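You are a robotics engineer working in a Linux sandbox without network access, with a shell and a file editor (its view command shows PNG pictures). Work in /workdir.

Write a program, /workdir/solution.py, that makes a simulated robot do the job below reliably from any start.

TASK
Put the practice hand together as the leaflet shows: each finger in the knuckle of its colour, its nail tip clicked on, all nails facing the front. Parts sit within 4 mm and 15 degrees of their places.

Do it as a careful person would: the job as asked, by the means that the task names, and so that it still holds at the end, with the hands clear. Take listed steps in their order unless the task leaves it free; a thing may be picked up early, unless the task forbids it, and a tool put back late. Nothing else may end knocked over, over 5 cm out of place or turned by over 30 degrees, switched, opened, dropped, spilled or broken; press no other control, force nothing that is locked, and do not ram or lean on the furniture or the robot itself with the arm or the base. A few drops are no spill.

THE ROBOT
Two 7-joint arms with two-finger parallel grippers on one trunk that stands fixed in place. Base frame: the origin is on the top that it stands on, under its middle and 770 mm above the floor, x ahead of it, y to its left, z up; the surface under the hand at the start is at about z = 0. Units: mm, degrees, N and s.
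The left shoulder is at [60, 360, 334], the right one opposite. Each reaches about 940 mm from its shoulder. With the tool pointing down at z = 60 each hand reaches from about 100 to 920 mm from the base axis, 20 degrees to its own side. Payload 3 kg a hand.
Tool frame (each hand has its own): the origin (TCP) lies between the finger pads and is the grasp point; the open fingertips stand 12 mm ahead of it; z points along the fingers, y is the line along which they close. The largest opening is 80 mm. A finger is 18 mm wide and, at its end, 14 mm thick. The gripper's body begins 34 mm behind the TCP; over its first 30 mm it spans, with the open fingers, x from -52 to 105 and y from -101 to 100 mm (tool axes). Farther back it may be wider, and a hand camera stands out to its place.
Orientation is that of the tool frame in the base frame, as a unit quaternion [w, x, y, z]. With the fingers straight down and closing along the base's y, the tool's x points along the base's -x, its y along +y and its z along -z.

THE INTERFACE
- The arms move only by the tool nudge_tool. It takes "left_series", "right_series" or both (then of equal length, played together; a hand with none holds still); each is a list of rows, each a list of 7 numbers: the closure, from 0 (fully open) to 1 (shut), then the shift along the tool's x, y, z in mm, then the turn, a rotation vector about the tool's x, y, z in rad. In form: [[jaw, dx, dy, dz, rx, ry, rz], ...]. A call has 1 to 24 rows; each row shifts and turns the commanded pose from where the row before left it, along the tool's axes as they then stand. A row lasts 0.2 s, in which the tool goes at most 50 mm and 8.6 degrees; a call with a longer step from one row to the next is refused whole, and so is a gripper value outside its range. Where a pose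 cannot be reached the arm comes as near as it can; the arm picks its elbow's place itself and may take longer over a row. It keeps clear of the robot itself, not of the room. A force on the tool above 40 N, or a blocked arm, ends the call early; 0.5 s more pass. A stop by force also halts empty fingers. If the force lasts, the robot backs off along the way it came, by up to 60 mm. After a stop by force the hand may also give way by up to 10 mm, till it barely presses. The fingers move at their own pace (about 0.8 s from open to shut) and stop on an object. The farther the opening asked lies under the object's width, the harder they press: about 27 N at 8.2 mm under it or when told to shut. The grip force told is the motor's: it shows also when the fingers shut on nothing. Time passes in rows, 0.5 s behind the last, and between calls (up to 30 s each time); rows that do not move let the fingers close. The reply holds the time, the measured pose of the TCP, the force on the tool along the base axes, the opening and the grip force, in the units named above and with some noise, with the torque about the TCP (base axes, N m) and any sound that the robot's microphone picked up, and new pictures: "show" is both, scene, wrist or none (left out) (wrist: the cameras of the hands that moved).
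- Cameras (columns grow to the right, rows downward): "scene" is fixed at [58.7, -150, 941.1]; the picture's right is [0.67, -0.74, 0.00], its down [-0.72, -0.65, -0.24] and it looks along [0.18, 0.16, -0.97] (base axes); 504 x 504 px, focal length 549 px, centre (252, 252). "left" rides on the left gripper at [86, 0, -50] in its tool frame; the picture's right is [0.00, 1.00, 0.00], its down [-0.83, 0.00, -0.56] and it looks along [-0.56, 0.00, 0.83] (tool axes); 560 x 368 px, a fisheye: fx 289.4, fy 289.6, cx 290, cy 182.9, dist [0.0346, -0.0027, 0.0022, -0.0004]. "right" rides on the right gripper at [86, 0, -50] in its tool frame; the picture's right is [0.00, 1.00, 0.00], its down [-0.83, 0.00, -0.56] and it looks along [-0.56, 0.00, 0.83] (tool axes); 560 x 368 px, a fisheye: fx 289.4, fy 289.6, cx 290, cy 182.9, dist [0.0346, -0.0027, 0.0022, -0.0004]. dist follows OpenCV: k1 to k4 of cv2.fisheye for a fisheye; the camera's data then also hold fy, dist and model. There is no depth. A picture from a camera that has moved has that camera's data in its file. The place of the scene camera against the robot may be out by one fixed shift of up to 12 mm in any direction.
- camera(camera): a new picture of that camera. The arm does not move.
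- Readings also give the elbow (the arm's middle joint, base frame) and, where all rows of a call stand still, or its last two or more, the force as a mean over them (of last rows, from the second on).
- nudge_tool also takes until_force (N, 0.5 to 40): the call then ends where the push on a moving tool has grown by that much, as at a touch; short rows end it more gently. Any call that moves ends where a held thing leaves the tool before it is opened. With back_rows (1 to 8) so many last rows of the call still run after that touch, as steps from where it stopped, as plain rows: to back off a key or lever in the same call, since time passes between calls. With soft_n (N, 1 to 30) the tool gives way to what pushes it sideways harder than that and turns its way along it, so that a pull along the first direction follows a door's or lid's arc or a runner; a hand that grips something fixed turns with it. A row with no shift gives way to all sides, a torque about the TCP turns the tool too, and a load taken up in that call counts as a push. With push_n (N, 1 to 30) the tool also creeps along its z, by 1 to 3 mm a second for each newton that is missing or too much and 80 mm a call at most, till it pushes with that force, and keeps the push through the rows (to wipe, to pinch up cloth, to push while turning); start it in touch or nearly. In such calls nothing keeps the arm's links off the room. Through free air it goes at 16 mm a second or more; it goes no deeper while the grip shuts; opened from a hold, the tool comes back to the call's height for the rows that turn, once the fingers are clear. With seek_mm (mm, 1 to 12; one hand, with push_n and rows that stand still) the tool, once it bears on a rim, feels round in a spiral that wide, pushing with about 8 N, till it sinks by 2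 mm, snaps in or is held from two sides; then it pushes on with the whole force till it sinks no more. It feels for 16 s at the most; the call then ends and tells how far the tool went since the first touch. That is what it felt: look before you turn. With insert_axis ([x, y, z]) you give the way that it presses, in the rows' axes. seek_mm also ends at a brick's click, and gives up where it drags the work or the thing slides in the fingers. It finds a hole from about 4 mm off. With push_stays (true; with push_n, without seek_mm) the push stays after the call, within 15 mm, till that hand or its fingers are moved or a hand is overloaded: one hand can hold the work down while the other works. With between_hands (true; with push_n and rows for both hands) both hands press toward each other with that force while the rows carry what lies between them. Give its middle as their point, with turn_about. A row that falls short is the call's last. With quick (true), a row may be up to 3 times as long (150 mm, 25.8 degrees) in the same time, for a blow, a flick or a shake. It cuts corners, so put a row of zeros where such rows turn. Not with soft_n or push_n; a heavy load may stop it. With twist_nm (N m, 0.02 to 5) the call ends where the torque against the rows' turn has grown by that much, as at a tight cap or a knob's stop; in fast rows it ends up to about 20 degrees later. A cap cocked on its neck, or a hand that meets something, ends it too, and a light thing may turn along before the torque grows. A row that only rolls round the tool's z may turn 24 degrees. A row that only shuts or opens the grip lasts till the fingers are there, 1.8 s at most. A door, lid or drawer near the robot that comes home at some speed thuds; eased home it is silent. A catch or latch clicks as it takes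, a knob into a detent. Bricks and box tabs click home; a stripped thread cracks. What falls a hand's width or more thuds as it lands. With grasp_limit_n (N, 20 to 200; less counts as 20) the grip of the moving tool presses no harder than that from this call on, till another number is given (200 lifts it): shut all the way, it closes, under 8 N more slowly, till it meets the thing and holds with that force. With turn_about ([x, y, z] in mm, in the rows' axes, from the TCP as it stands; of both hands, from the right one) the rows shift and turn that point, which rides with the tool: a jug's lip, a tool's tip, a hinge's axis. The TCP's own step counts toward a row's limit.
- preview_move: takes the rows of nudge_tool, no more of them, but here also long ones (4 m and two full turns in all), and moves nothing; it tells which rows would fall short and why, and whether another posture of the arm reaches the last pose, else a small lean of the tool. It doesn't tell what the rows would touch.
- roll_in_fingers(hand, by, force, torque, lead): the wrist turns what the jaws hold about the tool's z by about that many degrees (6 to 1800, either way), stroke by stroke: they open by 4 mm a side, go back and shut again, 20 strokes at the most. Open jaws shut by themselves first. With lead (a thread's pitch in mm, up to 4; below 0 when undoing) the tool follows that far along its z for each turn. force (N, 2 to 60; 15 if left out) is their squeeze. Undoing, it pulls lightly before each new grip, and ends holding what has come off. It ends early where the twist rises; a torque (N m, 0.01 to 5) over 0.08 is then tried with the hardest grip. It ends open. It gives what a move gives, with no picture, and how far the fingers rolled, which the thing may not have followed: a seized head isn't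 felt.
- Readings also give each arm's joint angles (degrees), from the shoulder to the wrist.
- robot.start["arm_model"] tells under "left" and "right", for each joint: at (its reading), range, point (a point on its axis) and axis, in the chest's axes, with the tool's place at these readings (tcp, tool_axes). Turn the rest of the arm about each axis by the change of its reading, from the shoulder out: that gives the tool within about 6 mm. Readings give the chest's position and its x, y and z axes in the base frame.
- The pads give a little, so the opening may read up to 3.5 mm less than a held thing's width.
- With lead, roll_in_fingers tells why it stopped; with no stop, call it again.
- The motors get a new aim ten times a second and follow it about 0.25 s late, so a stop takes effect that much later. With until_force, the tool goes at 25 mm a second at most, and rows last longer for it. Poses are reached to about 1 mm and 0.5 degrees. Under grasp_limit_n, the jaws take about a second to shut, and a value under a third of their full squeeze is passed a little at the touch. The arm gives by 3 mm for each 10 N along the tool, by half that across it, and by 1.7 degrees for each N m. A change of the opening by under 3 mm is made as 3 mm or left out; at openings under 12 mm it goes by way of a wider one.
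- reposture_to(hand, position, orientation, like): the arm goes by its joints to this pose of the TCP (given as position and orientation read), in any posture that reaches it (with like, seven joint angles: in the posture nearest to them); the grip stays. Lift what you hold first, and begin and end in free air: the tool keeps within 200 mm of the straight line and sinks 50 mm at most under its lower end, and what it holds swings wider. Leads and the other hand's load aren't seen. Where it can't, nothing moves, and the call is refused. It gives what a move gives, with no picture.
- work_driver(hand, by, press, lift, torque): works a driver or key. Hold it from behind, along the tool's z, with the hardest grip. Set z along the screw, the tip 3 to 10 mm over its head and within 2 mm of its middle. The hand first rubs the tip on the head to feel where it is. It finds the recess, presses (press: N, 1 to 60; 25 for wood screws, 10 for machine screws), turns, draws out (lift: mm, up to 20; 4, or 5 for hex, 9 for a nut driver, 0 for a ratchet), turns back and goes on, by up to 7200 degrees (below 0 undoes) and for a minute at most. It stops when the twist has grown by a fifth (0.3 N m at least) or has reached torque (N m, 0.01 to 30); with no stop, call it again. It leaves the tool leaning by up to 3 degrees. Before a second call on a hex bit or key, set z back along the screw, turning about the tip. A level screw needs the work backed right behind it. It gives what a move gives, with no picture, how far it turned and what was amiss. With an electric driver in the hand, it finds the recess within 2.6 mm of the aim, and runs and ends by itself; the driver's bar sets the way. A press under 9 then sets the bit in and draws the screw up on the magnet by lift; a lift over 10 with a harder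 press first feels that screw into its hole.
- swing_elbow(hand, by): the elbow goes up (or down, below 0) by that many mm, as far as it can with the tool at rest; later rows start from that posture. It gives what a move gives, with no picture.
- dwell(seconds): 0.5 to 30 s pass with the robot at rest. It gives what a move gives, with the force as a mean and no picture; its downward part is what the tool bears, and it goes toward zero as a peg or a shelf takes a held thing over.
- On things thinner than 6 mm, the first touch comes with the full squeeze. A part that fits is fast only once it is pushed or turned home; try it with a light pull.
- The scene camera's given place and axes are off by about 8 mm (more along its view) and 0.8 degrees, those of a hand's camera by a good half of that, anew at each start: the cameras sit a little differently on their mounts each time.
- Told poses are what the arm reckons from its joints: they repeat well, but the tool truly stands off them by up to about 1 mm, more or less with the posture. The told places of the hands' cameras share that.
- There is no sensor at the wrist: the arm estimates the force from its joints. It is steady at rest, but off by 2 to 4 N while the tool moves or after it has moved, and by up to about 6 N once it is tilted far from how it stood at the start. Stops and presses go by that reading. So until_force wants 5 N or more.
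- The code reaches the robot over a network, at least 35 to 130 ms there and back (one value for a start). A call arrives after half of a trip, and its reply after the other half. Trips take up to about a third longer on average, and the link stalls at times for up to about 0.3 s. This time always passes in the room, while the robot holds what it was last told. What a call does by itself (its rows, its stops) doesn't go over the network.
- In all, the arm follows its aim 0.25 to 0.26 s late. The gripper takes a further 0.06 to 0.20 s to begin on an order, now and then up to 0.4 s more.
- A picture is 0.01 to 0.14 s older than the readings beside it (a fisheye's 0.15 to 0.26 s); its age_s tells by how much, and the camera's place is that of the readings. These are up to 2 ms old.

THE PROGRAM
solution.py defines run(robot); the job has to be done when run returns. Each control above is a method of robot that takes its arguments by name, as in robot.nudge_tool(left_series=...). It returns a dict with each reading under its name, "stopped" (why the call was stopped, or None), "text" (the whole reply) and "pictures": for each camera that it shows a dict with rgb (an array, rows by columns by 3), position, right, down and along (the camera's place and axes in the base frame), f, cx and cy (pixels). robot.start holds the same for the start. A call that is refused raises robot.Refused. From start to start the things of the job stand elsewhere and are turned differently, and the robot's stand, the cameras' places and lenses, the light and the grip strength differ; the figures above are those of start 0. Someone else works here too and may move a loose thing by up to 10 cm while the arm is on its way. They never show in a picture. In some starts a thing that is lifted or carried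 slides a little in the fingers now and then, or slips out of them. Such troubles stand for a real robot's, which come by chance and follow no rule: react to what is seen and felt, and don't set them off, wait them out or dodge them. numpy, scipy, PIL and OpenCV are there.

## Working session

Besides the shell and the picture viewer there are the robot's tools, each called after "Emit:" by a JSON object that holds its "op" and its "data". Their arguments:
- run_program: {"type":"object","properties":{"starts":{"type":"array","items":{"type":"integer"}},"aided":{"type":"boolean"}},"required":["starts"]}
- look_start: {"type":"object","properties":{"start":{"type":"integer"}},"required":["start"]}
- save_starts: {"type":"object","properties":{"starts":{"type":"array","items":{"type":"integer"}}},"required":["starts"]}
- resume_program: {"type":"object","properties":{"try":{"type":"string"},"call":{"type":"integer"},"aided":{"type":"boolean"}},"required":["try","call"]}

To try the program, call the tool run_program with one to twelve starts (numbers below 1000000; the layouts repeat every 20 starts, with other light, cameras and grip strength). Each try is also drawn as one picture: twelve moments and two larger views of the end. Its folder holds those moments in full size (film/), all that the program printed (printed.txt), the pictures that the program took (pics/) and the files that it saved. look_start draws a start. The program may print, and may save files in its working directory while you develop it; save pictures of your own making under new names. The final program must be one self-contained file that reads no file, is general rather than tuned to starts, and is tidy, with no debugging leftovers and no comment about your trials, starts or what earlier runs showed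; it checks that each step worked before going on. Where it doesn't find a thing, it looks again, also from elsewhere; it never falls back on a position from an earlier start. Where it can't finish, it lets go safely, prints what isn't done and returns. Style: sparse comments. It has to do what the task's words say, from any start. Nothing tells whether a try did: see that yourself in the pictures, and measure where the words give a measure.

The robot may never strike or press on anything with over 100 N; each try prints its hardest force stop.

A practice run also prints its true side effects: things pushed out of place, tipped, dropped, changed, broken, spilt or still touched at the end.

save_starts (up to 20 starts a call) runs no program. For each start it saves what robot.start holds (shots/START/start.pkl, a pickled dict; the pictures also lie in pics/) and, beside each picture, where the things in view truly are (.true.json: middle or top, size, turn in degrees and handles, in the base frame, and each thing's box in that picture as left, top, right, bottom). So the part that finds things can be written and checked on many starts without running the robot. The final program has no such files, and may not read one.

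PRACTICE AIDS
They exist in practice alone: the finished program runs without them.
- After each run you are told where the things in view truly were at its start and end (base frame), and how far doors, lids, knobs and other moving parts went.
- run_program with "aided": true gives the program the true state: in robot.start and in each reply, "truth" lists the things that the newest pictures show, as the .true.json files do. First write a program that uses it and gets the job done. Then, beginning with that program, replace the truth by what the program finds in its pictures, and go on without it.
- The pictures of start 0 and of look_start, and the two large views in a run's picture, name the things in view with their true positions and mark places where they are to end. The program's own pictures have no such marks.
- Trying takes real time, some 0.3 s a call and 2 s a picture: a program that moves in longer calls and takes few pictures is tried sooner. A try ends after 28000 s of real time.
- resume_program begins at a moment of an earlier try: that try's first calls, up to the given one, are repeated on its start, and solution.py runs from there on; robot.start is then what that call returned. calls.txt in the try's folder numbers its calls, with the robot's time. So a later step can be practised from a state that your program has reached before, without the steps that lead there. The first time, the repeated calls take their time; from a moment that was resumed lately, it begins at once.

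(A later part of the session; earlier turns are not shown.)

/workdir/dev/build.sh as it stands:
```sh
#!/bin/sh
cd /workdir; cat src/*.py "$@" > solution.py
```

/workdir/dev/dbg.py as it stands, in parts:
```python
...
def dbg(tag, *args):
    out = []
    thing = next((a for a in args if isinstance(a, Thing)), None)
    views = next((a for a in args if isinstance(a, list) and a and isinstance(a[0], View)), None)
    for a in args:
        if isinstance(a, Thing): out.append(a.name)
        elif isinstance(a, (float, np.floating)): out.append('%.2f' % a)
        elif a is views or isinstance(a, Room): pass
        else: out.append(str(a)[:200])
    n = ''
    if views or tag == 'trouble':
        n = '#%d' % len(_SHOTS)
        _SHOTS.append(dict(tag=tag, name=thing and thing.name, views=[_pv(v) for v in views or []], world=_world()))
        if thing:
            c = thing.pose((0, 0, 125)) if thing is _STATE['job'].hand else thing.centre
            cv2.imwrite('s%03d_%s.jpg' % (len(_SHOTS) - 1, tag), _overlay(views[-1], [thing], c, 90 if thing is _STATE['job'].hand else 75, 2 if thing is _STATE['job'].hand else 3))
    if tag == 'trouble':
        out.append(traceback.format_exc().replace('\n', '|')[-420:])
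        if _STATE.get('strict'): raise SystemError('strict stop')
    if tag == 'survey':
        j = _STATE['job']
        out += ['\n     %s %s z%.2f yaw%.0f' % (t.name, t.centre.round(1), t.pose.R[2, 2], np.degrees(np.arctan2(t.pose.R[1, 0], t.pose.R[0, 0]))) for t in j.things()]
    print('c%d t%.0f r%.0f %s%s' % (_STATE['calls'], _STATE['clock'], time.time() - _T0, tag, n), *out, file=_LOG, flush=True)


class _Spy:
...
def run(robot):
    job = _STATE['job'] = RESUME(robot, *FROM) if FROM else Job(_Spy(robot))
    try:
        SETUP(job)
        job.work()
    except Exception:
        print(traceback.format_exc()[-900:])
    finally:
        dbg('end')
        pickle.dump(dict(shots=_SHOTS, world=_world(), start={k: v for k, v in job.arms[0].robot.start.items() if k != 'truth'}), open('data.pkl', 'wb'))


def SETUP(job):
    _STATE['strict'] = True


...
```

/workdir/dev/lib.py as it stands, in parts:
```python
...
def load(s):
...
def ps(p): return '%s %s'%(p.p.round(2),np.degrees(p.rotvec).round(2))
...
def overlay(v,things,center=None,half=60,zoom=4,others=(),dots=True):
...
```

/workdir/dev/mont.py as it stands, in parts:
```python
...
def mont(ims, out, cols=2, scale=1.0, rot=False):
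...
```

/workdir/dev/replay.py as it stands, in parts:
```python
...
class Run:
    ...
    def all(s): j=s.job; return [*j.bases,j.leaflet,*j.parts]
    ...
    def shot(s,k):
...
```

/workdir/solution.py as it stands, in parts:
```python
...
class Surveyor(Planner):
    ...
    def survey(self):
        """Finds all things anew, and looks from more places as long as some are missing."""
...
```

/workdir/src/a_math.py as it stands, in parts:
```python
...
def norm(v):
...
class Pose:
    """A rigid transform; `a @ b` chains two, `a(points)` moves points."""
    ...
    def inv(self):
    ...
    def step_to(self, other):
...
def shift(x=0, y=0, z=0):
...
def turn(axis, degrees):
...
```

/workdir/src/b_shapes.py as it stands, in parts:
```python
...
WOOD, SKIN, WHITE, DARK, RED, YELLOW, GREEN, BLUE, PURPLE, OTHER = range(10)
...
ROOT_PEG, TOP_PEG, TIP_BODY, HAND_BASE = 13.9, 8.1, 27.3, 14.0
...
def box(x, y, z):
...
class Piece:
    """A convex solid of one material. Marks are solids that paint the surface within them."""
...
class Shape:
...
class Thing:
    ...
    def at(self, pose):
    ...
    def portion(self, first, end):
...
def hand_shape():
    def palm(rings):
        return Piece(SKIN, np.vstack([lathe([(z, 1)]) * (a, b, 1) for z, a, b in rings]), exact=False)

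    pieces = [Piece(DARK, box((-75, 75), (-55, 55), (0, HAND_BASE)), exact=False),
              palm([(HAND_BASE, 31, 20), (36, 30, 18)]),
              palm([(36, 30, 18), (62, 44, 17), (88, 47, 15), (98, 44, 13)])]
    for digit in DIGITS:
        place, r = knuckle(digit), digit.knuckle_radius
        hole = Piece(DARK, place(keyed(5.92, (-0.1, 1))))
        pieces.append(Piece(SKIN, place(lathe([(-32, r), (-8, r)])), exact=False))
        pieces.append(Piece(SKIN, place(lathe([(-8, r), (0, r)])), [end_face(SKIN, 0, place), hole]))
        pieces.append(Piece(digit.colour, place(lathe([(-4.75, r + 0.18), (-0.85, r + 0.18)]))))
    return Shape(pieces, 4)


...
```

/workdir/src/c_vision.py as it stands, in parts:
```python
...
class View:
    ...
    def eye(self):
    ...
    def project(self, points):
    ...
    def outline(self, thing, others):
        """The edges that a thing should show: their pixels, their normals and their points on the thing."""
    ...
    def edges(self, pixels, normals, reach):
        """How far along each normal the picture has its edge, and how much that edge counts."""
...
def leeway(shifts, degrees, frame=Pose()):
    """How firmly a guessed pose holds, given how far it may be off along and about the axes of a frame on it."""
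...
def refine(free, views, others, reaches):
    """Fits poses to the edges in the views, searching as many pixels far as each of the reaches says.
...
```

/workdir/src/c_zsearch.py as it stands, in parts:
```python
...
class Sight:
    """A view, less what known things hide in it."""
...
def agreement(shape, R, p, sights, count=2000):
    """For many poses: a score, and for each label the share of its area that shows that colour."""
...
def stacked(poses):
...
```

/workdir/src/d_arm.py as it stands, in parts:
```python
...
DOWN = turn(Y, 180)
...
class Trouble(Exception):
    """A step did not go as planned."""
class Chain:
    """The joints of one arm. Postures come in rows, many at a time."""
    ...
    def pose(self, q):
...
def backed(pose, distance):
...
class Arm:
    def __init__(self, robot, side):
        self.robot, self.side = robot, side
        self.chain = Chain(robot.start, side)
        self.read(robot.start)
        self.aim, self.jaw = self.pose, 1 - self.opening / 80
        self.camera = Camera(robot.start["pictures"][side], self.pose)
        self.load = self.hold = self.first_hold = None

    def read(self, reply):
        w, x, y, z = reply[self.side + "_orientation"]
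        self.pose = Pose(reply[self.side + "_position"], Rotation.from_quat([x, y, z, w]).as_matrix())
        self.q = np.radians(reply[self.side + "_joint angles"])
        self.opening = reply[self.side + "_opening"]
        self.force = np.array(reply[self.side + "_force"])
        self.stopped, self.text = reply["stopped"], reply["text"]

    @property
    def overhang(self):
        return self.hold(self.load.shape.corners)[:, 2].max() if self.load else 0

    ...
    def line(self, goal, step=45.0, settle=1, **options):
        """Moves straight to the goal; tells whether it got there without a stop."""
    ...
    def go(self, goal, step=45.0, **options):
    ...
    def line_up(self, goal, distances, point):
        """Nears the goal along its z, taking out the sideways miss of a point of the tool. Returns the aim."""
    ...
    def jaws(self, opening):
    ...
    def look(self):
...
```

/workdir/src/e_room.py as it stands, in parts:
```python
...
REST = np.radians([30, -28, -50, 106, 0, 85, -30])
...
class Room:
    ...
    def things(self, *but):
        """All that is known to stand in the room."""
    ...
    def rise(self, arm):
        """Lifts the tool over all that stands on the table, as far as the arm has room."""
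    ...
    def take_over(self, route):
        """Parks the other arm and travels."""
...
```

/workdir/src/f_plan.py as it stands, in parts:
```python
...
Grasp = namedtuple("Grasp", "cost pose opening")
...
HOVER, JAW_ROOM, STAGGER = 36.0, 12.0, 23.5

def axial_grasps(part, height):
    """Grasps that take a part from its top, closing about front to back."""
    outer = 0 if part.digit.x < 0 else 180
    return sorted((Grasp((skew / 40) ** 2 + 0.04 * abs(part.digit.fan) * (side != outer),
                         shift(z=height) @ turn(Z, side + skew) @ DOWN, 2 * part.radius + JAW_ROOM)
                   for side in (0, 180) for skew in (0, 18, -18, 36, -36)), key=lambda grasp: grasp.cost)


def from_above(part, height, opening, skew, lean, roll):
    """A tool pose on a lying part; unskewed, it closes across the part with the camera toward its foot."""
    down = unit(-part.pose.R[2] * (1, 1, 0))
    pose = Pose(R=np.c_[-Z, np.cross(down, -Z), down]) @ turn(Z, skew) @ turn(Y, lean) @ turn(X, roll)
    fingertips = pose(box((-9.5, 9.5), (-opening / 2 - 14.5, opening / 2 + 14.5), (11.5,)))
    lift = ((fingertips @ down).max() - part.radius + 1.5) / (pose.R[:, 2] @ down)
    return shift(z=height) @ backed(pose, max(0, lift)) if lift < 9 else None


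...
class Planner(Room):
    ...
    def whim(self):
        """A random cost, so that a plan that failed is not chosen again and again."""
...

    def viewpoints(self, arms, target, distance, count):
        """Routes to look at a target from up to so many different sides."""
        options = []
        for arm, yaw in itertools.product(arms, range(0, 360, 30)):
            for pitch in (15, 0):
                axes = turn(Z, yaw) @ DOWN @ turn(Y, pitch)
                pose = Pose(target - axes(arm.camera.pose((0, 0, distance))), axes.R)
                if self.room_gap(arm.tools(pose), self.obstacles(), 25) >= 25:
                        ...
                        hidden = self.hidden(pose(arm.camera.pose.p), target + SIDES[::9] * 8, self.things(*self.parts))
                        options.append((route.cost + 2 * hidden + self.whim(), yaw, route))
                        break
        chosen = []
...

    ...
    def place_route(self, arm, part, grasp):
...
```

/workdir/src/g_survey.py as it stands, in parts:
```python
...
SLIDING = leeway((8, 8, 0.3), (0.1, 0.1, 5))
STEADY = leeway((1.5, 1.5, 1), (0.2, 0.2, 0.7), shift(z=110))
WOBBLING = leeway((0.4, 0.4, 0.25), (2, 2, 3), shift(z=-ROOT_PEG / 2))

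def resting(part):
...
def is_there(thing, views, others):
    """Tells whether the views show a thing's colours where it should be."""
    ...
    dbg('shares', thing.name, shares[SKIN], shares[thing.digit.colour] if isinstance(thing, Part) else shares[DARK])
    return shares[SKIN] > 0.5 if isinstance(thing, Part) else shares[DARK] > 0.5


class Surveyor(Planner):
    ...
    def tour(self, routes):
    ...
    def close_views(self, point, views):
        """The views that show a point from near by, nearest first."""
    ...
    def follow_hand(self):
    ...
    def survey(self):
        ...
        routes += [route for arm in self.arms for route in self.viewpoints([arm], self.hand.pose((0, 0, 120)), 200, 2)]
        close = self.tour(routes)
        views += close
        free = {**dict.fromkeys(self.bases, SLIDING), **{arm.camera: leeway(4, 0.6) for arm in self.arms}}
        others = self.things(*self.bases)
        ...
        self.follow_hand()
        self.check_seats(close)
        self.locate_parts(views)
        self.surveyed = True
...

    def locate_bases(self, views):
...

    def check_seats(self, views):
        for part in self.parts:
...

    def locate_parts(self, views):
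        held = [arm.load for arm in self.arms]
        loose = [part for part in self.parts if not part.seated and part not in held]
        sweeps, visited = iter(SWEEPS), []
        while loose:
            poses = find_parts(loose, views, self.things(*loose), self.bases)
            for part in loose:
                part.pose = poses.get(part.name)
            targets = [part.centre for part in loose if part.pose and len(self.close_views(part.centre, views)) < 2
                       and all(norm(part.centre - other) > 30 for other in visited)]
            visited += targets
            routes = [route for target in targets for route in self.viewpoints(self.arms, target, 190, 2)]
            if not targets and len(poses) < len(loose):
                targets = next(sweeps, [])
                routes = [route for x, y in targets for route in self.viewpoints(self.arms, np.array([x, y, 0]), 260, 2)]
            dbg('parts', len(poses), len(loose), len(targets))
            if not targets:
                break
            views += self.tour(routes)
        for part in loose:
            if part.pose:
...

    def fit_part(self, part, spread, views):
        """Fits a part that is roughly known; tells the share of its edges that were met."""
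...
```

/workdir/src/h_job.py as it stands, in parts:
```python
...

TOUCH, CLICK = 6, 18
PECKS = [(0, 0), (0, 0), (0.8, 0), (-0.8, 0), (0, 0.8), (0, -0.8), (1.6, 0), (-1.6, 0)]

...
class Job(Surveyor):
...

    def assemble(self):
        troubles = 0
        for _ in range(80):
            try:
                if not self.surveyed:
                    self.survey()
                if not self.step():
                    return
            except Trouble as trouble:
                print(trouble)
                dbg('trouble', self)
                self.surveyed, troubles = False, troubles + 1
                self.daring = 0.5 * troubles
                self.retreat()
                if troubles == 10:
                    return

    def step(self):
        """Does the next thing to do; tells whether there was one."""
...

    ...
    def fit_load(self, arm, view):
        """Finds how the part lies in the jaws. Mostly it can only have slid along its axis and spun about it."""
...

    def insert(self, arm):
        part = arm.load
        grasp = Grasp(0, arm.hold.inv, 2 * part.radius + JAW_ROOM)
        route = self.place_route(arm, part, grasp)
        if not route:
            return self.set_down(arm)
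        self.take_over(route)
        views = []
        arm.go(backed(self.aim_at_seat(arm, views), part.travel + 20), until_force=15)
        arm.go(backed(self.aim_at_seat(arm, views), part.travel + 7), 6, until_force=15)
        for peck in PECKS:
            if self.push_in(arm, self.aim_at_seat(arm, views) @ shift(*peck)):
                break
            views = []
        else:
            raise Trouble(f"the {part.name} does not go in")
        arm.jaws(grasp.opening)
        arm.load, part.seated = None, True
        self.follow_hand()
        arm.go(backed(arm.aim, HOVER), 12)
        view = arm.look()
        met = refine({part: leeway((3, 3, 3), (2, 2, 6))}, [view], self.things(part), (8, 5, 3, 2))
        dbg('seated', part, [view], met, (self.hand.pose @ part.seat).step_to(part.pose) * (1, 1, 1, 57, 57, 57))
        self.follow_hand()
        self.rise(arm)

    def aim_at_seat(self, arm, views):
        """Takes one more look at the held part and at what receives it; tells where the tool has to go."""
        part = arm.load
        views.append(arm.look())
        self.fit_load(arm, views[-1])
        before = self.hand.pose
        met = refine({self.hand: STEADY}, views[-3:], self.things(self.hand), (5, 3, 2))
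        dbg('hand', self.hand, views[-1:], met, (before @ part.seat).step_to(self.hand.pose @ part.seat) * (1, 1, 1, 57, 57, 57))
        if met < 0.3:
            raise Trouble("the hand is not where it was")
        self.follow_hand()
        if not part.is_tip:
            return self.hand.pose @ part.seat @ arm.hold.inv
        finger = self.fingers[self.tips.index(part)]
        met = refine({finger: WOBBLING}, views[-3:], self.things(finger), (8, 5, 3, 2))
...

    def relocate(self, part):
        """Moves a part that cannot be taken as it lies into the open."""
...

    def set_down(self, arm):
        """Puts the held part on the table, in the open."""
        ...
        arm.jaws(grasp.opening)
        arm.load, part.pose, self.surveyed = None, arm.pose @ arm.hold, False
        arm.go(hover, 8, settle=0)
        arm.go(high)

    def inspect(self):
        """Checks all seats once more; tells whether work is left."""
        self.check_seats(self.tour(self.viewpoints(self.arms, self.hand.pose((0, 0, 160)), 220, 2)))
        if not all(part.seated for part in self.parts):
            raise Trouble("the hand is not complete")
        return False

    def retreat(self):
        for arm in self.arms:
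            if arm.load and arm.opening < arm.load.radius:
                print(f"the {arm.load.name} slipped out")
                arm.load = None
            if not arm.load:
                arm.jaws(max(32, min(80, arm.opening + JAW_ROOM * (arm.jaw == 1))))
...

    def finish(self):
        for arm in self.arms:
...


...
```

View /workdir/v/a.png

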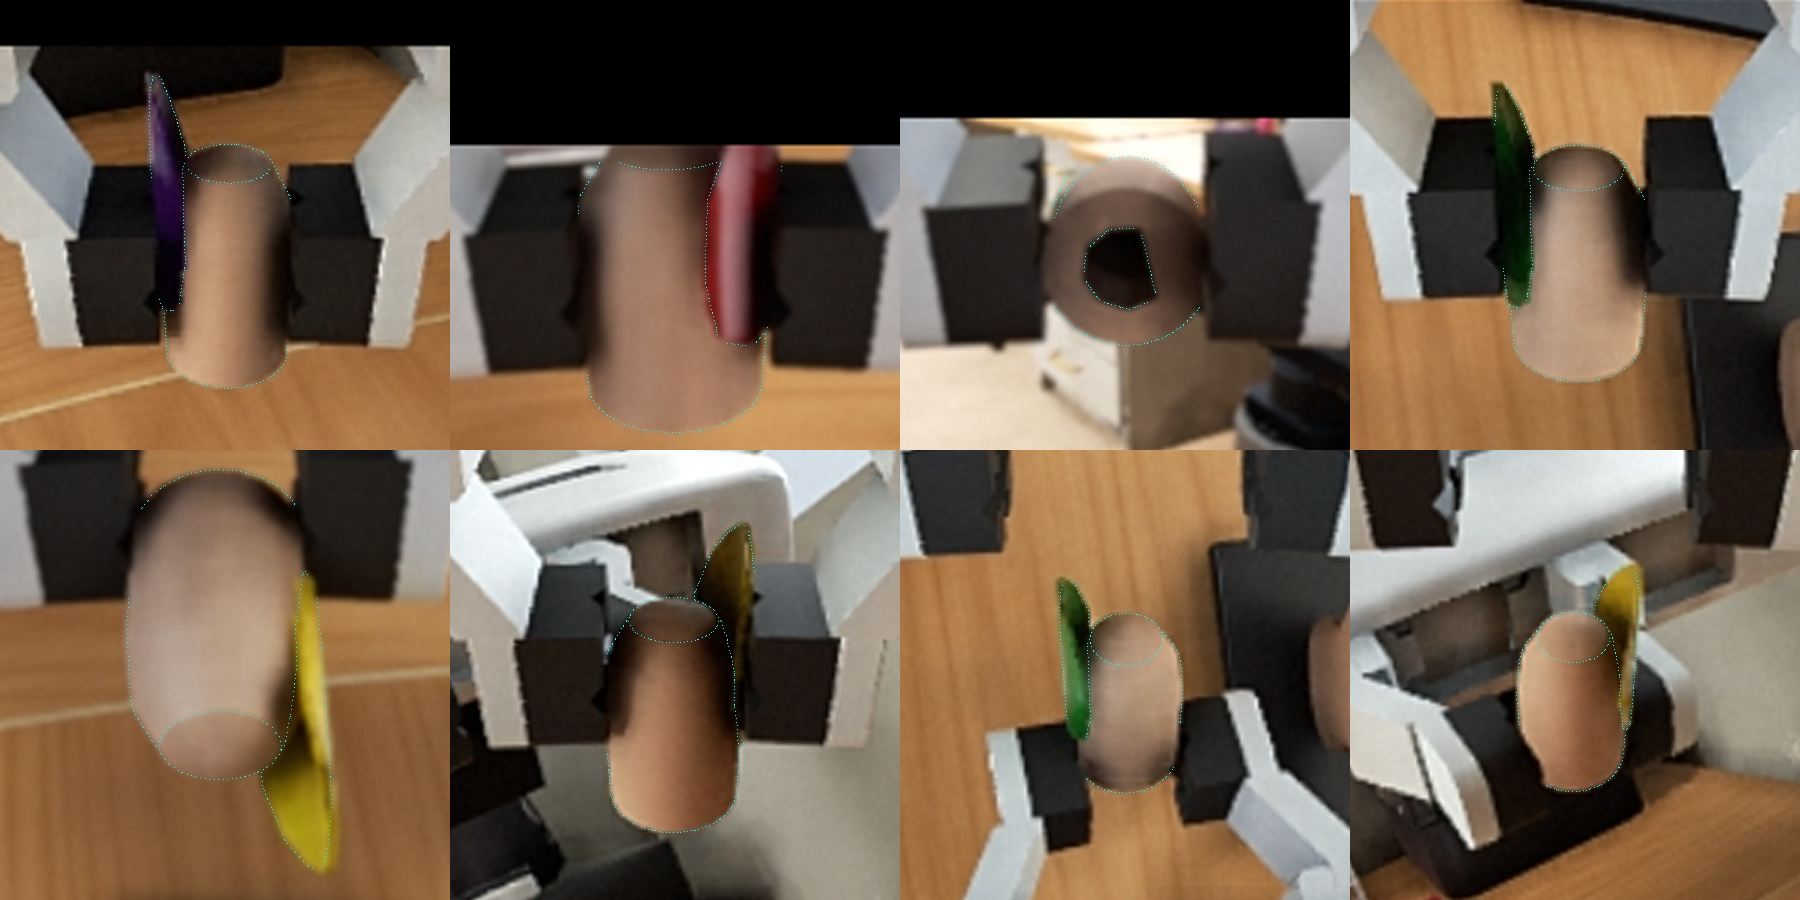

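```bash
cd /workdir; python3 - <<'EOF'
s=open('src/h_job.py').read()
a=s.index("    def insert(self"); b=s.index("    def relocate(self")
s=s[:a]+'''    def insert(self, arm):
        part = arm.load
        grasp = Grasp(0, arm.hold.inv, 2 * part.radius + JAW_ROOM)
        route = self.place_route(arm, part, grasp)
        if not route:
            return self.set_down(arm)
        self.take_over(route)
        views = []
        for height in (20, 7):
            tool, seen = self.aim_at_seat(arm, views)
            if not seen:
                raise Trouble(f"the place of the {part.name} is not where it was")
            arm.go(backed(tool, part.travel + height), 2 * height, until_force=15)
        for x, y, spin in PECKS:
            tool, _ = self.aim_at_seat(arm, views)
            if self.push_in(arm, tool @ arm.hold @ shift(x, y) @ turn(Z, spin)):
                break
            views = []
        else:
            print(f"the {part.name} does not go in")
            arm.go(backed(arm.aim, HOVER), 12)
            return self.set_down(arm)
        arm.jaws(grasp.opening)
        arm.load, part.seated = None, True
        self.follow_hand()
        arm.go(backed(arm.aim, HOVER), 12)
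        view = arm.look()
        dbg('seated', part, [view])
        if not is_there(part, [view], self.things(part)):
            raise Trouble(f"the {part.name} is not seen in its place")
        self.rise(arm)

    def aim_at_seat(self, arm, views):
        """Looks at the held part and at what receives it; tells where the tool has to go, and whether that was seen."""
        part = arm.load
        views.append(arm.look())
        self.fit_load(arm, views[-1])
        base = self.fingers[self.tips.index(part)] if part.is_tip else self.hand
        before, others = base.pose, self.things(base)
        met = refine({base: WOBBLING if part.is_tip else STEADY}, views[-3:], others, (6, 4, 3, 2))
        seen = met > 0.4 and is_there(base, views, others)
        dbg('base', base, views[-1:], met, seen, before.step_to(base.pose) * (1, 1, 1, 57, 57, 57))
        if not seen:
            base.pose = before
        seat = base.pose @ (shift(z=base.length) if part.is_tip else part.seat)
        self.follow_hand()
        return seat @ arm.hold.inv, seen

    def push_in(self, arm, seat):
        """Lowers the held part to its seat; if it does not go home, lifts it off again."""
        def short():
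            return seat.inv((arm.pose @ arm.hold).p)[2]

        part, tool = arm.load, seat @ arm.hold.inv
        foot = arm.hold((0, 0, 0 if part.is_tip else -ROOT_PEG))
        aim = arm.line_up(tool, [part.travel + height for height in (5, 3, 1.2)], foot)
        for force, depth in TIP_PUSHES if part.is_tip else FINGER_PUSHES:
            arm.line(backed(aim, -depth), 1.2, until_force=force)
            clicked = "snap" in arm.text
            if force > TOUCH and not clicked:
                self.fit_load(arm, arm.look())
            home = clicked or short() < 1.5
            dbg('down', short(), arm.pose.step_to(tool) * (1, 1, 1, 57, 57, 57), arm.force, clicked)
            if home or short() > part.travel - 2:
                break
        arm.go(backed(aim, arm.pose.step_to(tool)[2] + (0 if home else part.travel + 6 - short())), 4)
        return home

'''+s[b:]
s=s.replace("TOUCH, CLICK = 6, 18\n","TOUCH = 6\nFINGER_PUSHES, TIP_PUSHES = [(TOUCH, 5), (14, 7)], [(18, 5), (26, 9)]\n")
s=s.replace("PECKS = [(0, 0), (0, 0), (0.8, 0), (-0.8, 0), (0, 0.8), (0, -0.8), (1.6, 0), (-1.6, 0)]",
"PECKS = [(0, 0, 0), (0, 0, 0), (0, 0, 9), (0, 0, -9), (1, 0, 0), (-1, 0, 0), (0, 1, 0), (0, -1, 0)]")
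a=s.index("    def inspect(self"); b=s.index("    def finish(self")
s=s[:a]+'''    def inspect(self):
        """Checks all seats once more; tells whether work is left."""
        self.locate_parts(self.tour(self.viewpoints(self.arms, self.hand.pose((0, 0, 160)), 220, 2, self.hand.pose.R[:, 0])))
        return not all(part.seated for part in self.parts)

    def retreat(self):
        for arm in self.arms:
            if not arm.load:
                arm.jaws(max(32, min(80, arm.opening + JAW_ROOM * (arm.jaw == 1))))
            if np.abs(arm.q - REST).max() > 0.2:
                arm.line(backed(arm.aim, HOVER), 12)

'''+s[b:]
open('src/h_job.py','w').write(s)

s=open('src/d_arm.py').read()
s=s.replace('''        self.chain = Chain(robot.start, side)
''','''        self.chain = Chain(robot.start, side)
        self.load = self.hold = self.first_hold = None
''').replace('''self.pose)
        self.load = self.hold = self.first_hold = None
''','''self.pose)
''')
s=s.replace('''reply["stopped"], reply["text"]
''','''reply["stopped"], reply["text"]
        if self.load and (self.opening < self.load.radius or "left the tool" in str(self.stopped)):
            lost, self.load, self.aim = self.load, None, self.pose
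            raise Trouble(f"the {lost.name} slipped out")
''')
open('src/d_arm.py','w').write(s)

s=open('src/f_plan.py').read()
a=s.index("def axial_grasps"); b=s.index("def from_above")
s=s[:a]+'''def axial_grasps(part, height):
    """Grasps that take a part from its top, closing about front to back. The camera should see a tip's nail."""
    def cost(side, skew):
        wrong_side = 0.04 * abs(part.digit.fan) * (side * part.digit.x < 0)
        return wrong_side + (((skew - 24) / 30) ** 2 if part.is_tip else (skew / 40) ** 2)

    return sorted((Grasp(cost(side, skew), shift(z=height) @ turn(Z, 90 + side * (90 - skew)) @ DOWN,
                         2 * part.radius + JAW_ROOM) for side in (-1, 1) for skew in (0, 18, -18, 36, -36)),
                  key=lambda grasp: grasp.cost)


'''+s[b:]
s=s.replace('''    def viewpoints(self, arms, target, distance, count):
        """Routes to look at a target from up to so many different sides."""''','''    def viewpoints(self, arms, target, distance, count, across=np.zeros(3)):
        """Routes to look at a target from up to so many different sides, if possible across a direction."""''')
s=s.replace('''                        options.append((route.cost + 2 * hidden + self.whim(), yaw, route))''','''                        cost = route.cost + 2 * hidden + 3 * (pose.R[:, 0] @ across) ** 2 + self.whim()
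                        options.append((cost, yaw, route))''')
open('src/f_plan.py','w').write(s)

s=open('src/g_survey.py').read()
s=s.replace("        self.check_seats(close)\n","")
s=s.replace('''        close = self.tour(routes)
        views += close
''','''        views += self.tour(routes)
''')
a=s.index("    def check_seats"); b=s.index("        sweeps, visited")
s=s[:a]+'''    def locate_parts(self, views):
        """Finds the parts that are neither held nor seen in their places."""
        held = [arm.load for arm in self.arms]
        loose = [part for part in self.parts if part not in held and not (
            part.seated and is_there(part, self.close_views(part.centre, views), self.things(part)))]
'''+s[b:]
s=s.replace('''        for part in loose:
            if part.pose:
                self.fit_part(part, resting(part), self.close_views(part.centre, views)[:3])
''','''        for part in loose:
            perched = part.at(self.hand.pose @ part.seat @ shift(z=7 * part.is_tip))
            if part.pose:
                part.seated = False
            elif part.seated:
                print(f"the {part.name} is not seen well in its place, nor anywhere else")
            elif is_there(perched, self.close_views(perched.centre, views), self.things()):
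                part.pose = perched.pose
            if part.pose:
                self.fit_part(part, resting(part), self.close_views(part.centre, views)[:3])
        self.follow_hand()
''')
s=s.replace("WOBBLING = leeway((0.4, 0.4, 0.25), (2, 2, 3), shift(z=-ROOT_PEG / 2))","WOBBLING = leeway((0.8, 0.8, 0.4), (2, 2, 3), shift(z=-ROOT_PEG / 2))")
s=s.replace("return shares[SKIN] > 0.5 if","return shares[SKIN] > 0.4 if")
open('src/g_survey.py','w').write(s)
EOF
cat > dev/t39.py <<'EOF'
from replay import *
rng=np.random.default_rng(1)
for name,ks in (('018',(4,13,22,31,40)),('021',(4,19,31,45,59))):
    r=Run(name); j=r.job
    for k in ks:
        base,views=r.shot(k); true=base.pose; hand=j.hand.pose; res=[]
        for d in (0,2,4,7,12,18,25,40,70):
            row=[]
            for a in (range(0,360,60) if d else [0]):
                move=shift(*(hand.p+d*turn(Z,a)((1,0,0))))@turn(Z,rng.normal()*d/3)@shift(*-hand.p)
                j.hand.pose=move@hand; j.follow_hand(); base.pose=move@true
                others=j.things(base)
                met=refine({base:STEADY if base is j.hand else WOBBLING},views,others,(6,4,3,2))
                sh=agreement(base.shape,*stacked([base.pose]),[Sight(v,others) for v in views])[1][0]
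                top=(0,0,130) if base is j.hand else (0,0,base.length)
                err=norm(base.pose(top)-true(top))
                row.append((met,err,sh[DARK] if base is j.hand else sh[SKIN], sh[RED:OTHER].max() if base is j.hand else sh[base.digit.colour]))
            row=np.array(row); good=row[:,1]<1.5
            res.append('%d:%d%s'%(d,good.sum(),'' if good.all() else ' bad'+str(row[~good][row[~good,0].argmax()][[0,2,3]]))+(str(row[0,[0,2,3]]) if d==0 else ''))
        print(name,k,base.name,' | '.join(res))
EOF
cd dev; time python3 t39.py
```

```text
018 4 practice hand 0:1[0.85 0.74 0.42] | 2:6 | 4:2 bad[0.36 0.69 0.1 ] | 7:0 bad[0.34 0.7  0.1 ] | 12:0 bad[0.3  0.62 0.  ] | 18:0 bad[0.34 0.61 0.  ] | 25:0 bad[0.27 0.53 0.  ] | 40:0 bad[0.21 0.33 0.01] | 70:0 bad[0.19 0.47 0.01]
018 13 practice hand 0:1[0.85 0.79 0.39] | 2:6 | 4:3 bad[0.35 0.74 0.33] | 7:0 bad[0.38 0.76 0.34] | 12:0 bad[0.34 0.67 0.01] | 18:0 bad[0.35 0.64 0.  ] | 25:0 bad[0.3  0.57 0.1 ] | 40:0 bad[0.26 0.35 0.  ] | 70:0 bad[0.22 0.28 0.  ]
018 22 practice hand 0:1[0.76 0.77 0.51] | 2:6 | 4:4 bad[0.68 0.77 0.27] | 7:0 bad[0.37 0.75 0.57] | 12:0 bad[0.36 0.72 0.44] | 18:0 bad[0.29 0.53 0.  ] | 25:0 bad[0.29 0.46 0.  ] | 40:0 bad[0.34 0.4  0.03] | 70:0 bad[0.2  0.16 0.  ]
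018 31 practice hand 0:1[0.83 0.8  0.37] | 2:6 | 4:4 bad[0.75 0.8  0.37] | 7:0 bad[0.5  0.81 0.56] | 12:0 bad[0.37 0.67 0.03] | 18:0 bad[0.3  0.69 0.17] | 25:0 bad[0.26 0.51 0.  ] | 40:0 bad[0.31 0.34 0.  ] | 70:0 bad[0.24 0.22 0.01]
018 40 practice hand 0:1[0.87 0.82 0.63] | 2:6 | 4:4 bad[0.76 0.81 0.62] | 7:0 bad[0.83 0.8  0.64] | 12:0 bad[0.47 0.76 0.48] | 18:0 bad[0.34 0.55 0.01] | 25:0 bad[0.29 0.58 0.  ] | 40:0 bad[0.24 0.29 0.02] | 70:0 bad[0.31 0.3  0.  ]
021 4 ring finger 0:1[0.82 0.8  0.  ] | 2:6 | 4:2 bad[0.37 0.79 0.  ] | 7:0 bad[0.26 0.49 0.  ] | 12:0 bad[0.27 0.44 0.  ] | 18:0 bad[0.26 0.35 0.  ] | 25:0 bad[0.23 0.03 0.01] | 40:0 bad[0.25 0.06 0.01] | 70:0 bad[0.11 0.   0.  ]
021 19 little finger 0:1[0.81 0.75 0.48] | 2:6 | 4:2 bad[0.36 0.7  0.41] | 7:0 bad[0.52 0.61 0.55] | 12:0 bad[0.41 0.56 0.01] | 18:0 bad[0.25 0.48 0.  ] | 25:0 bad[0.31 0.77 0.  ] | 40:0 bad[0.2  0.04 0.01] | 70:0 bad[0.25 0.8  0.  ]
021 31 thumb finger 0:1[0.66 0.74 0.77] | 2:6 | 4:0 bad[0.71 0.71 0.52] | 7:0 bad[0.52 0.8  0.11] | 12:0 bad[0.3  0.68 0.  ] | 18:0 bad[0.31 0.8  0.  ] | 25:0 bad[0.25 0.61 0.  ] | 40:0 bad[0.2 0.1 0. ] | 70:0 bad[0.23 0.45 0.  ]
021 45 middle finger 0:1[0.71 0.82 0.  ] | 2:6 | 4:3 bad[0.46 0.79 0.  ] | 7:0 bad[0.35 0.59 0.  ] | 12:0 bad[0.41 0.38 0.01] | 18:0 bad[0.3  0.35 0.  ] | 25:0 bad[0.33 0.29 0.  ] | 40:0 bad[0.27 0.   0.  ] | 70:0 bad[0.27 0.   0.  ]
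021 59 index finger 0:1[0.69 0.77 0.55] | 2:6 | 4:5 bad[0.33 0.64 0.33] | 7:0 bad[0.48 0.82 0.  ] | 12:0 bad[0.48 0.6  0.  ] | 18:0 bad[0.42 0.72 0.  ] | 25:0 bad[0.44 0.63 0.  ] | 40:0 bad[0.34 0.37 0.01] | 70:0 bad[0.31 0.   0.01]
real	0m35.268s
user	0m34.791s
sys	0m0.260s
```

```bash
cd /workdir; grep -A3 "survey#" runs/018*/log.txt runs/017*/log.txt | cut -c1-120; python3 - <<'EOF'
s=open('src/h_job.py').read()
s=s.replace("seen = met > 0.4 and is_there(base, views, others)","seen = met > max(0.3, 0.55 - 0.15 * self.daring) and is_there(base, views, others)")
a=s.index("    def assemble(self"); b=s.index("    def step(self")
s=s[:a]+'''    def assemble(self):
        for _ in range(120):
            try:
                if not self.surveyed:
                    self.survey()
                if not self.step():
                    return
            except Trouble as trouble:
                print(trouble)
                dbg('trouble', self)
                self.surveyed = False
                self.daring += 0.5
                self.retreat()
            if self.daring > 4:
                return

'''+s[b:]
s=s.replace("arm.load, part.seated = None, True\n","arm.load, part.seated, self.daring = None, True, 0.0\n")
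s=s.replace('''        arm.load, part.pose, self.surveyed = None, arm.pose @ arm.hold, False
''','''        arm.load, part.pose, self.surveyed = None, arm.pose @ arm.hold, False
        self.daring += 0.5
''')
open('src/h_job.py','w').write(s)
s=open('dev/dbg.py').read()
s=s.replace("""def SETUP(job):
    _STATE['strict'] = True""","""def SETUP(job):
    pass""")
s=s.replace("""    if tag == 'trouble':
        out.append(traceback.format_exc().replace('\\n', '|')[-420:])
        if _STATE.get('strict'): raise SystemError('strict stop')
""","""    if tag == 'trouble':
        import sys
        out.append(str(sys.exc_info()[1]) + ' @ ' + ' '.join('%s:%d' % (f.name, f.lineno) for f in traceback.extract_tb(sys.exc_info()[2])))
        _STATE['troubles'] = _STATE.get('troubles', 0) + 1
""")
s=s.replace("""*out, file=_LOG, flush=True)
""","""*out, file=_LOG, flush=True)
    if tag == 'trouble' and _STATE['troubles'] >= _STATE.get('strict', 5): raise SystemExit
""")
s=s.replace("""    except Exception:
        print(traceback.format_exc()[-900:])""","""    except SystemExit:
        print('too many troubles')
    except Exception:
        print(traceback.format_exc()[-900:])""")
open('dev/dbg.py','w').write(s)
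EOF
sh dev/build.sh dev/dbg.py; python3 -c "import ast;ast.parse(open('/workdir/solution.py').read())"; python3 -m pyflakes solution.py 2>&1 | head
```

```text
runs/018_start20/log.txt:c63 t99 r85 survey#0 
runs/018_start20/log.txt-     practice hand [258.   19.8  65.7] z1.00 yaw-95 
runs/018_start20/log.txt-     finger block [312.4 224.3  10.1] z1.00 yaw77 
runs/018_start20/log.txt-     nail tip board [ 276.9 -248.3    5.8] z1.00 yaw-103 
--
runs/017_start0/log.txt:c62 t98 r53 survey#0 
runs/017_start0/log.txt-     practice hand [255.9  20.4  66.4] z1.00 yaw-91 
runs/017_start0/log.txt-     finger block [311.8 224.8  10.2] z1.00 yaw77 
runs/017_start0/log.txt-     nail tip board [ 276.7 -247.8    5.5] z1.00 yaw-103 
--
runs/017_start20/log.txt:c63 t101 r57 survey#0 
runs/017_start20/log.txt-     practice hand [256.2  20.1  66.2] z1.00 yaw-91 
runs/017_start20/log.txt-     finger block [312.5 224.3  10.1] z1.00 yaw77 
runs/017_start20/log.txt-     nail tip board [ 276.9 -248.3    5.7] z1.00 yaw-103 
python3.13: No module named pyflakes
```

```bash
cd /workdir; cat > dev/t40.py <<'EOF'
from replay import *
r=Run('018'); j=r.job
r.shot(8); good=j.hand.pose
_,views=r.shot(0)
print(len(views), ps(j.hand.pose), ps(good))
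j.hand.shape.pieces[0].exact=True
close=j.close_views(j.hand.pose((0,0,100)),views)
ims=[overlay(v,[j.hand],j.hand.pose((0,0,70)),110,2) for v in close]
j.hand.pose=good
ims+=[overlay(v,[j.hand],j.hand.pose((0,0,70)),110,2) for v in close]
mont(ims,'/workdir/v/a.png',len(close))
EOF
cd dev; python3 t40.py
```

```text
14 [258.05  19.78   0.22] [  0.    -0.05 -94.51] [256.46  20.54  -0.26] [  0.13   0.04 -91.52]
```

View /workdir/v/a.png

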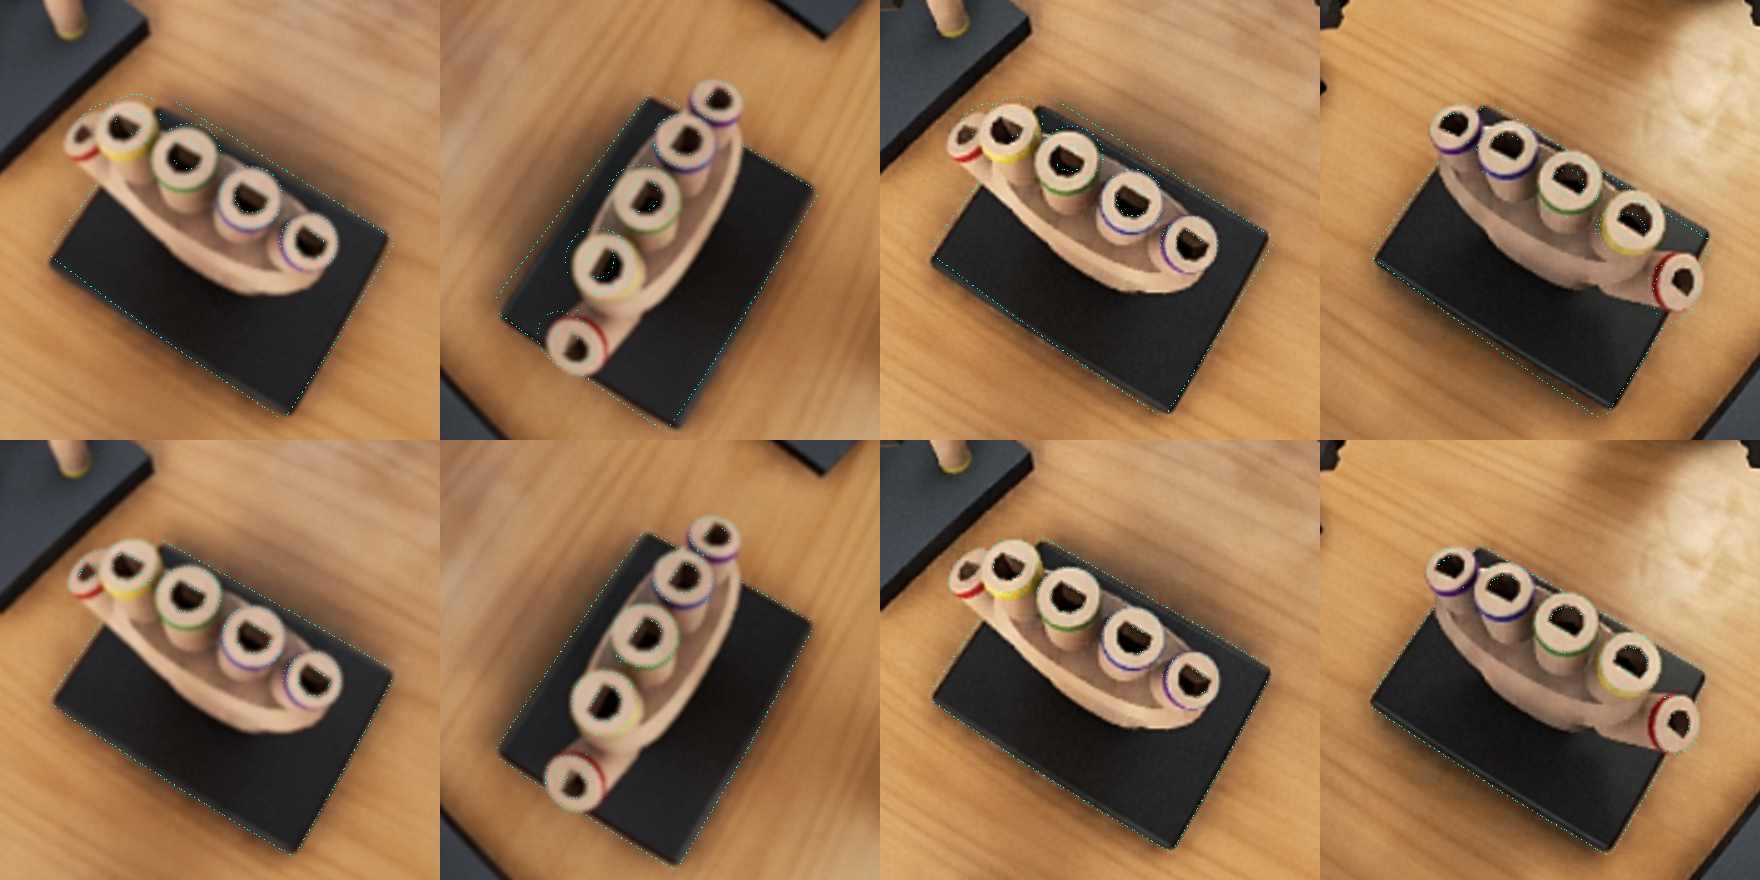

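```bash
cd /workdir; cat > dev/t41.py <<'EOF'
from replay import *
for name in ('018','017_start0','021'):
    r=Run(name); j=r.job
    k=[i for i,s in enumerate(r.shots) if s['tag']=='survey'][0]
    _,views=r.shot(k)
    if name=='018':
        j.hand.pose=Pose((256.46,20.54,0),turn(Z,-91.5).R)
    free={**dict.fromkeys(j.bases,SLIDING),**{a.camera:leeway(4,0.6) for a in j.arms}}
    for a in j.arms: a.camera.told=a.camera.pose
    refine(free,views,j.things(*j.bases),(3,2,2))
    close=j.close_views(j.hand.pose((0,0,100)),views)
    foot=Thing('foot',Shape([Piece(DARK,box((-75,75),(-55,55),(0,14)))],8),j.hand.pose)
    rest=j.hand.portion(1,None)
    T=[];B=[]
    for v in close:
        o=v.outline(foot,[rest]+j.things(j.hand))
        off,w=v.edges(o.pixels,o.normals,3)
        out=np.sign(((o.pixels-v.project(foot.centre))*o.normals).sum(1))
        mm=off*out*np.linalg.norm(foot.pose(o.points)-v.eye.p,axis=1)/290
        T+=list(mm[(w>0.3)&(o.points[:,2]>13)]); B+=list(mm[(w>0.3)&(o.points[:,2]<1)])
    print(name,len(T),np.percentile(T,(25,50,75)),len(B),np.percentile(B,(25,50,75)))
EOF
cd dev; python3 t41.py
```

```text
018 762 [-1.09 -0.78 -0.29] 18 [-0.3  -0.22 -0.14]
017_start0 780 [-1.25 -1.01 -0.28] 4 [-0.21 -0.21 -0.19]
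021 160 [-1.22 -1.11 -0.93] 158 [-1.66 -1.51 -1.32]
```

```bash
cd /workdir; python3 - <<'EOF'
s=open('src/b_shapes.py').read()
s=s.replace('''    pieces = [Piece(DARK, box((-75, 75), (-55, 55), (0, HAND_BASE)), exact=False),
''','''    foot = np.vstack([box((-74.7, 74.7), (-54.7, 54.7), (1.2, 12.8)), box((-73.5, 73.5), (-53.5, 53.5), (0, HAND_BASE))])
    pieces = [Piece(DARK, foot),
''')
open('src/b_shapes.py','w').write(s)
EOF
cat > dev/t42.py <<'EOF'
from replay import *
for name in sys.argv[1:]:
    r=Run(name); j=r.job
    k=[i for i,s in enumerate(r.shots) if s['tag']=='survey'][0]
    _,views=r.shot(k); was=j.hand.pose
    for a in j.arms: a.camera.pose=a.camera.told
    for t in j.things(): t.pose=None
    far=[v for v in views if v.eye.p[2]>330][:6]
    j.locate_bases(views[:6]); p1=j.hand.pose
    free = {**dict.fromkeys(j.bases, SLIDING), **{arm.camera: leeway(4, 0.6) for arm in j.arms}}
    others = j.things(*j.bases)
    refine(free, views, others, (6, 4))
    met = refine({**free, **dict.fromkeys(views, leeway(0.3, 0.06))}, views, others, (3, 2, 2))
    print(name,ps(was),'|',ps(p1),'|',ps(j.hand.pose),round(met,2))
EOF
cd dev; python3 t42.py 018 017_start0 017_start20 & cd /workdir/dev; python3 t39.py | head -5; wait
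```

```text
018 [258.05  19.78   0.22] [  0.    -0.05 -94.51] | [256.17  19.82   0.28] [ -0.07   0.01 -91.51] | [256.06  19.89   0.71] [ -0.13  -0.01 -91.51] 0.85
017_start0 [255.81  20.54   0.94] [  0.04   0.1  -91.47] | [255.77  20.46   0.25] [  0.1   -0.02 -91.5 ] | [255.78  20.39   0.63] [ -0.01   0.03 -91.46] 0.84
017_start20 [256.13  20.11   0.72] [  0.02   0.05 -91.5 ] | [256.25  19.88   0.38] [ -0.04   0.01 -91.47] | [256.23  19.93   0.73] [ -0.03  -0.09 -91.48] 0.84
018 4 practice hand 0:1[0.89 0.77 0.56] | 2:6 | 4:6 | 7:1 bad[0.49 0.75 0.01] | 12:0 bad[0.49 0.67 0.06] | 18:0 bad[0.26 0.5  0.01] | 25:0 bad[0.19 0.48 0.  ] | 40:0 bad[0.18 0.28 0.01] | 70:0 bad[0.24 0.42 0.  ]
018 13 practice hand 0:1[0.87 0.81 0.52] | 2:6 | 4:6 | 7:6 | 12:0 bad[0.5  0.72 0.01] | 18:0 bad[0.37 0.53 0.01] | 25:0 bad[0.22 0.57 0.  ] | 40:0 bad[0.25 0.29 0.  ] | 70:0 bad[0.27 0.24 0.03]
018 22 practice hand 0:1[0.83 0.77 0.45] | 2:6 | 4:6 | 7:3 bad[0.83 0.77 0.45] | 12:0 bad[0.3  0.51 0.12] | 18:0 bad[0.23 0.49 0.12] | 25:0 bad[0.19 0.42 0.01] | 40:0 bad[0.34 0.26 0.  ] | 70:0 bad[0.25 0.14 0.01]
018 31 practice hand 0:1[0.84 0.84 0.21] | 2:6 | 4:6 | 7:4 bad[0.87 0.85 0.21] | 12:0 bad[0.58 0.78 0.  ] | 18:0 bad[0.32 0.57 0.  ] | 25:0 bad[0.23 0.39 0.01] | 40:0 bad[0.26 0.31 0.01] | 70:0 bad[0.21 0.25 0.01]
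018 40 practice hand 0:1[0.87 0.83 0.8 ] | 2:5 bad[0.88 0.84 0.79] | 4:4 bad[0.85 0.83 0.8 ] | 7:0 bad[0.86 0.84 0.8 ] | 12:0 bad[0.67 0.79 0.62] | 18:0 bad[0.3  0.62 0.  ] | 25:0 bad[0.26 0.56 0.  ] | 40:0 bad[0.26 0.31 0.  ] | 70:0 bad[0.24 0.26 0.  ]
```

```bash
cd /workdir; sh dev/build.sh dev/dbg.py; cat > dev/sum.py <<'EOF'
import sys,glob,re
for d in sorted(sum((glob.glob(f'/workdir/runs/{a}*') for a in sys.argv[1:]),[])):
    try: L=open(d+'/log.txt').read().split('\n')
    except Exception: print(d,'no log'); continue
    print('==',d.split('/')[-1], [l for l in L if l][-1][:40], 'surveys',sum(' survey#' in l for l in L),'downs',sum(' down ' in l and 'set down' not in l for l in L),'seated',sum(' seated#' in l for l in L))
    for l in L:
        if 'trouble' in l or 'set down' in l or ('  !' in l and 'heard: snap' not in l) or ' loose ' in l: print('   ',l[:260])
EOF
```

```text
(no output)
```

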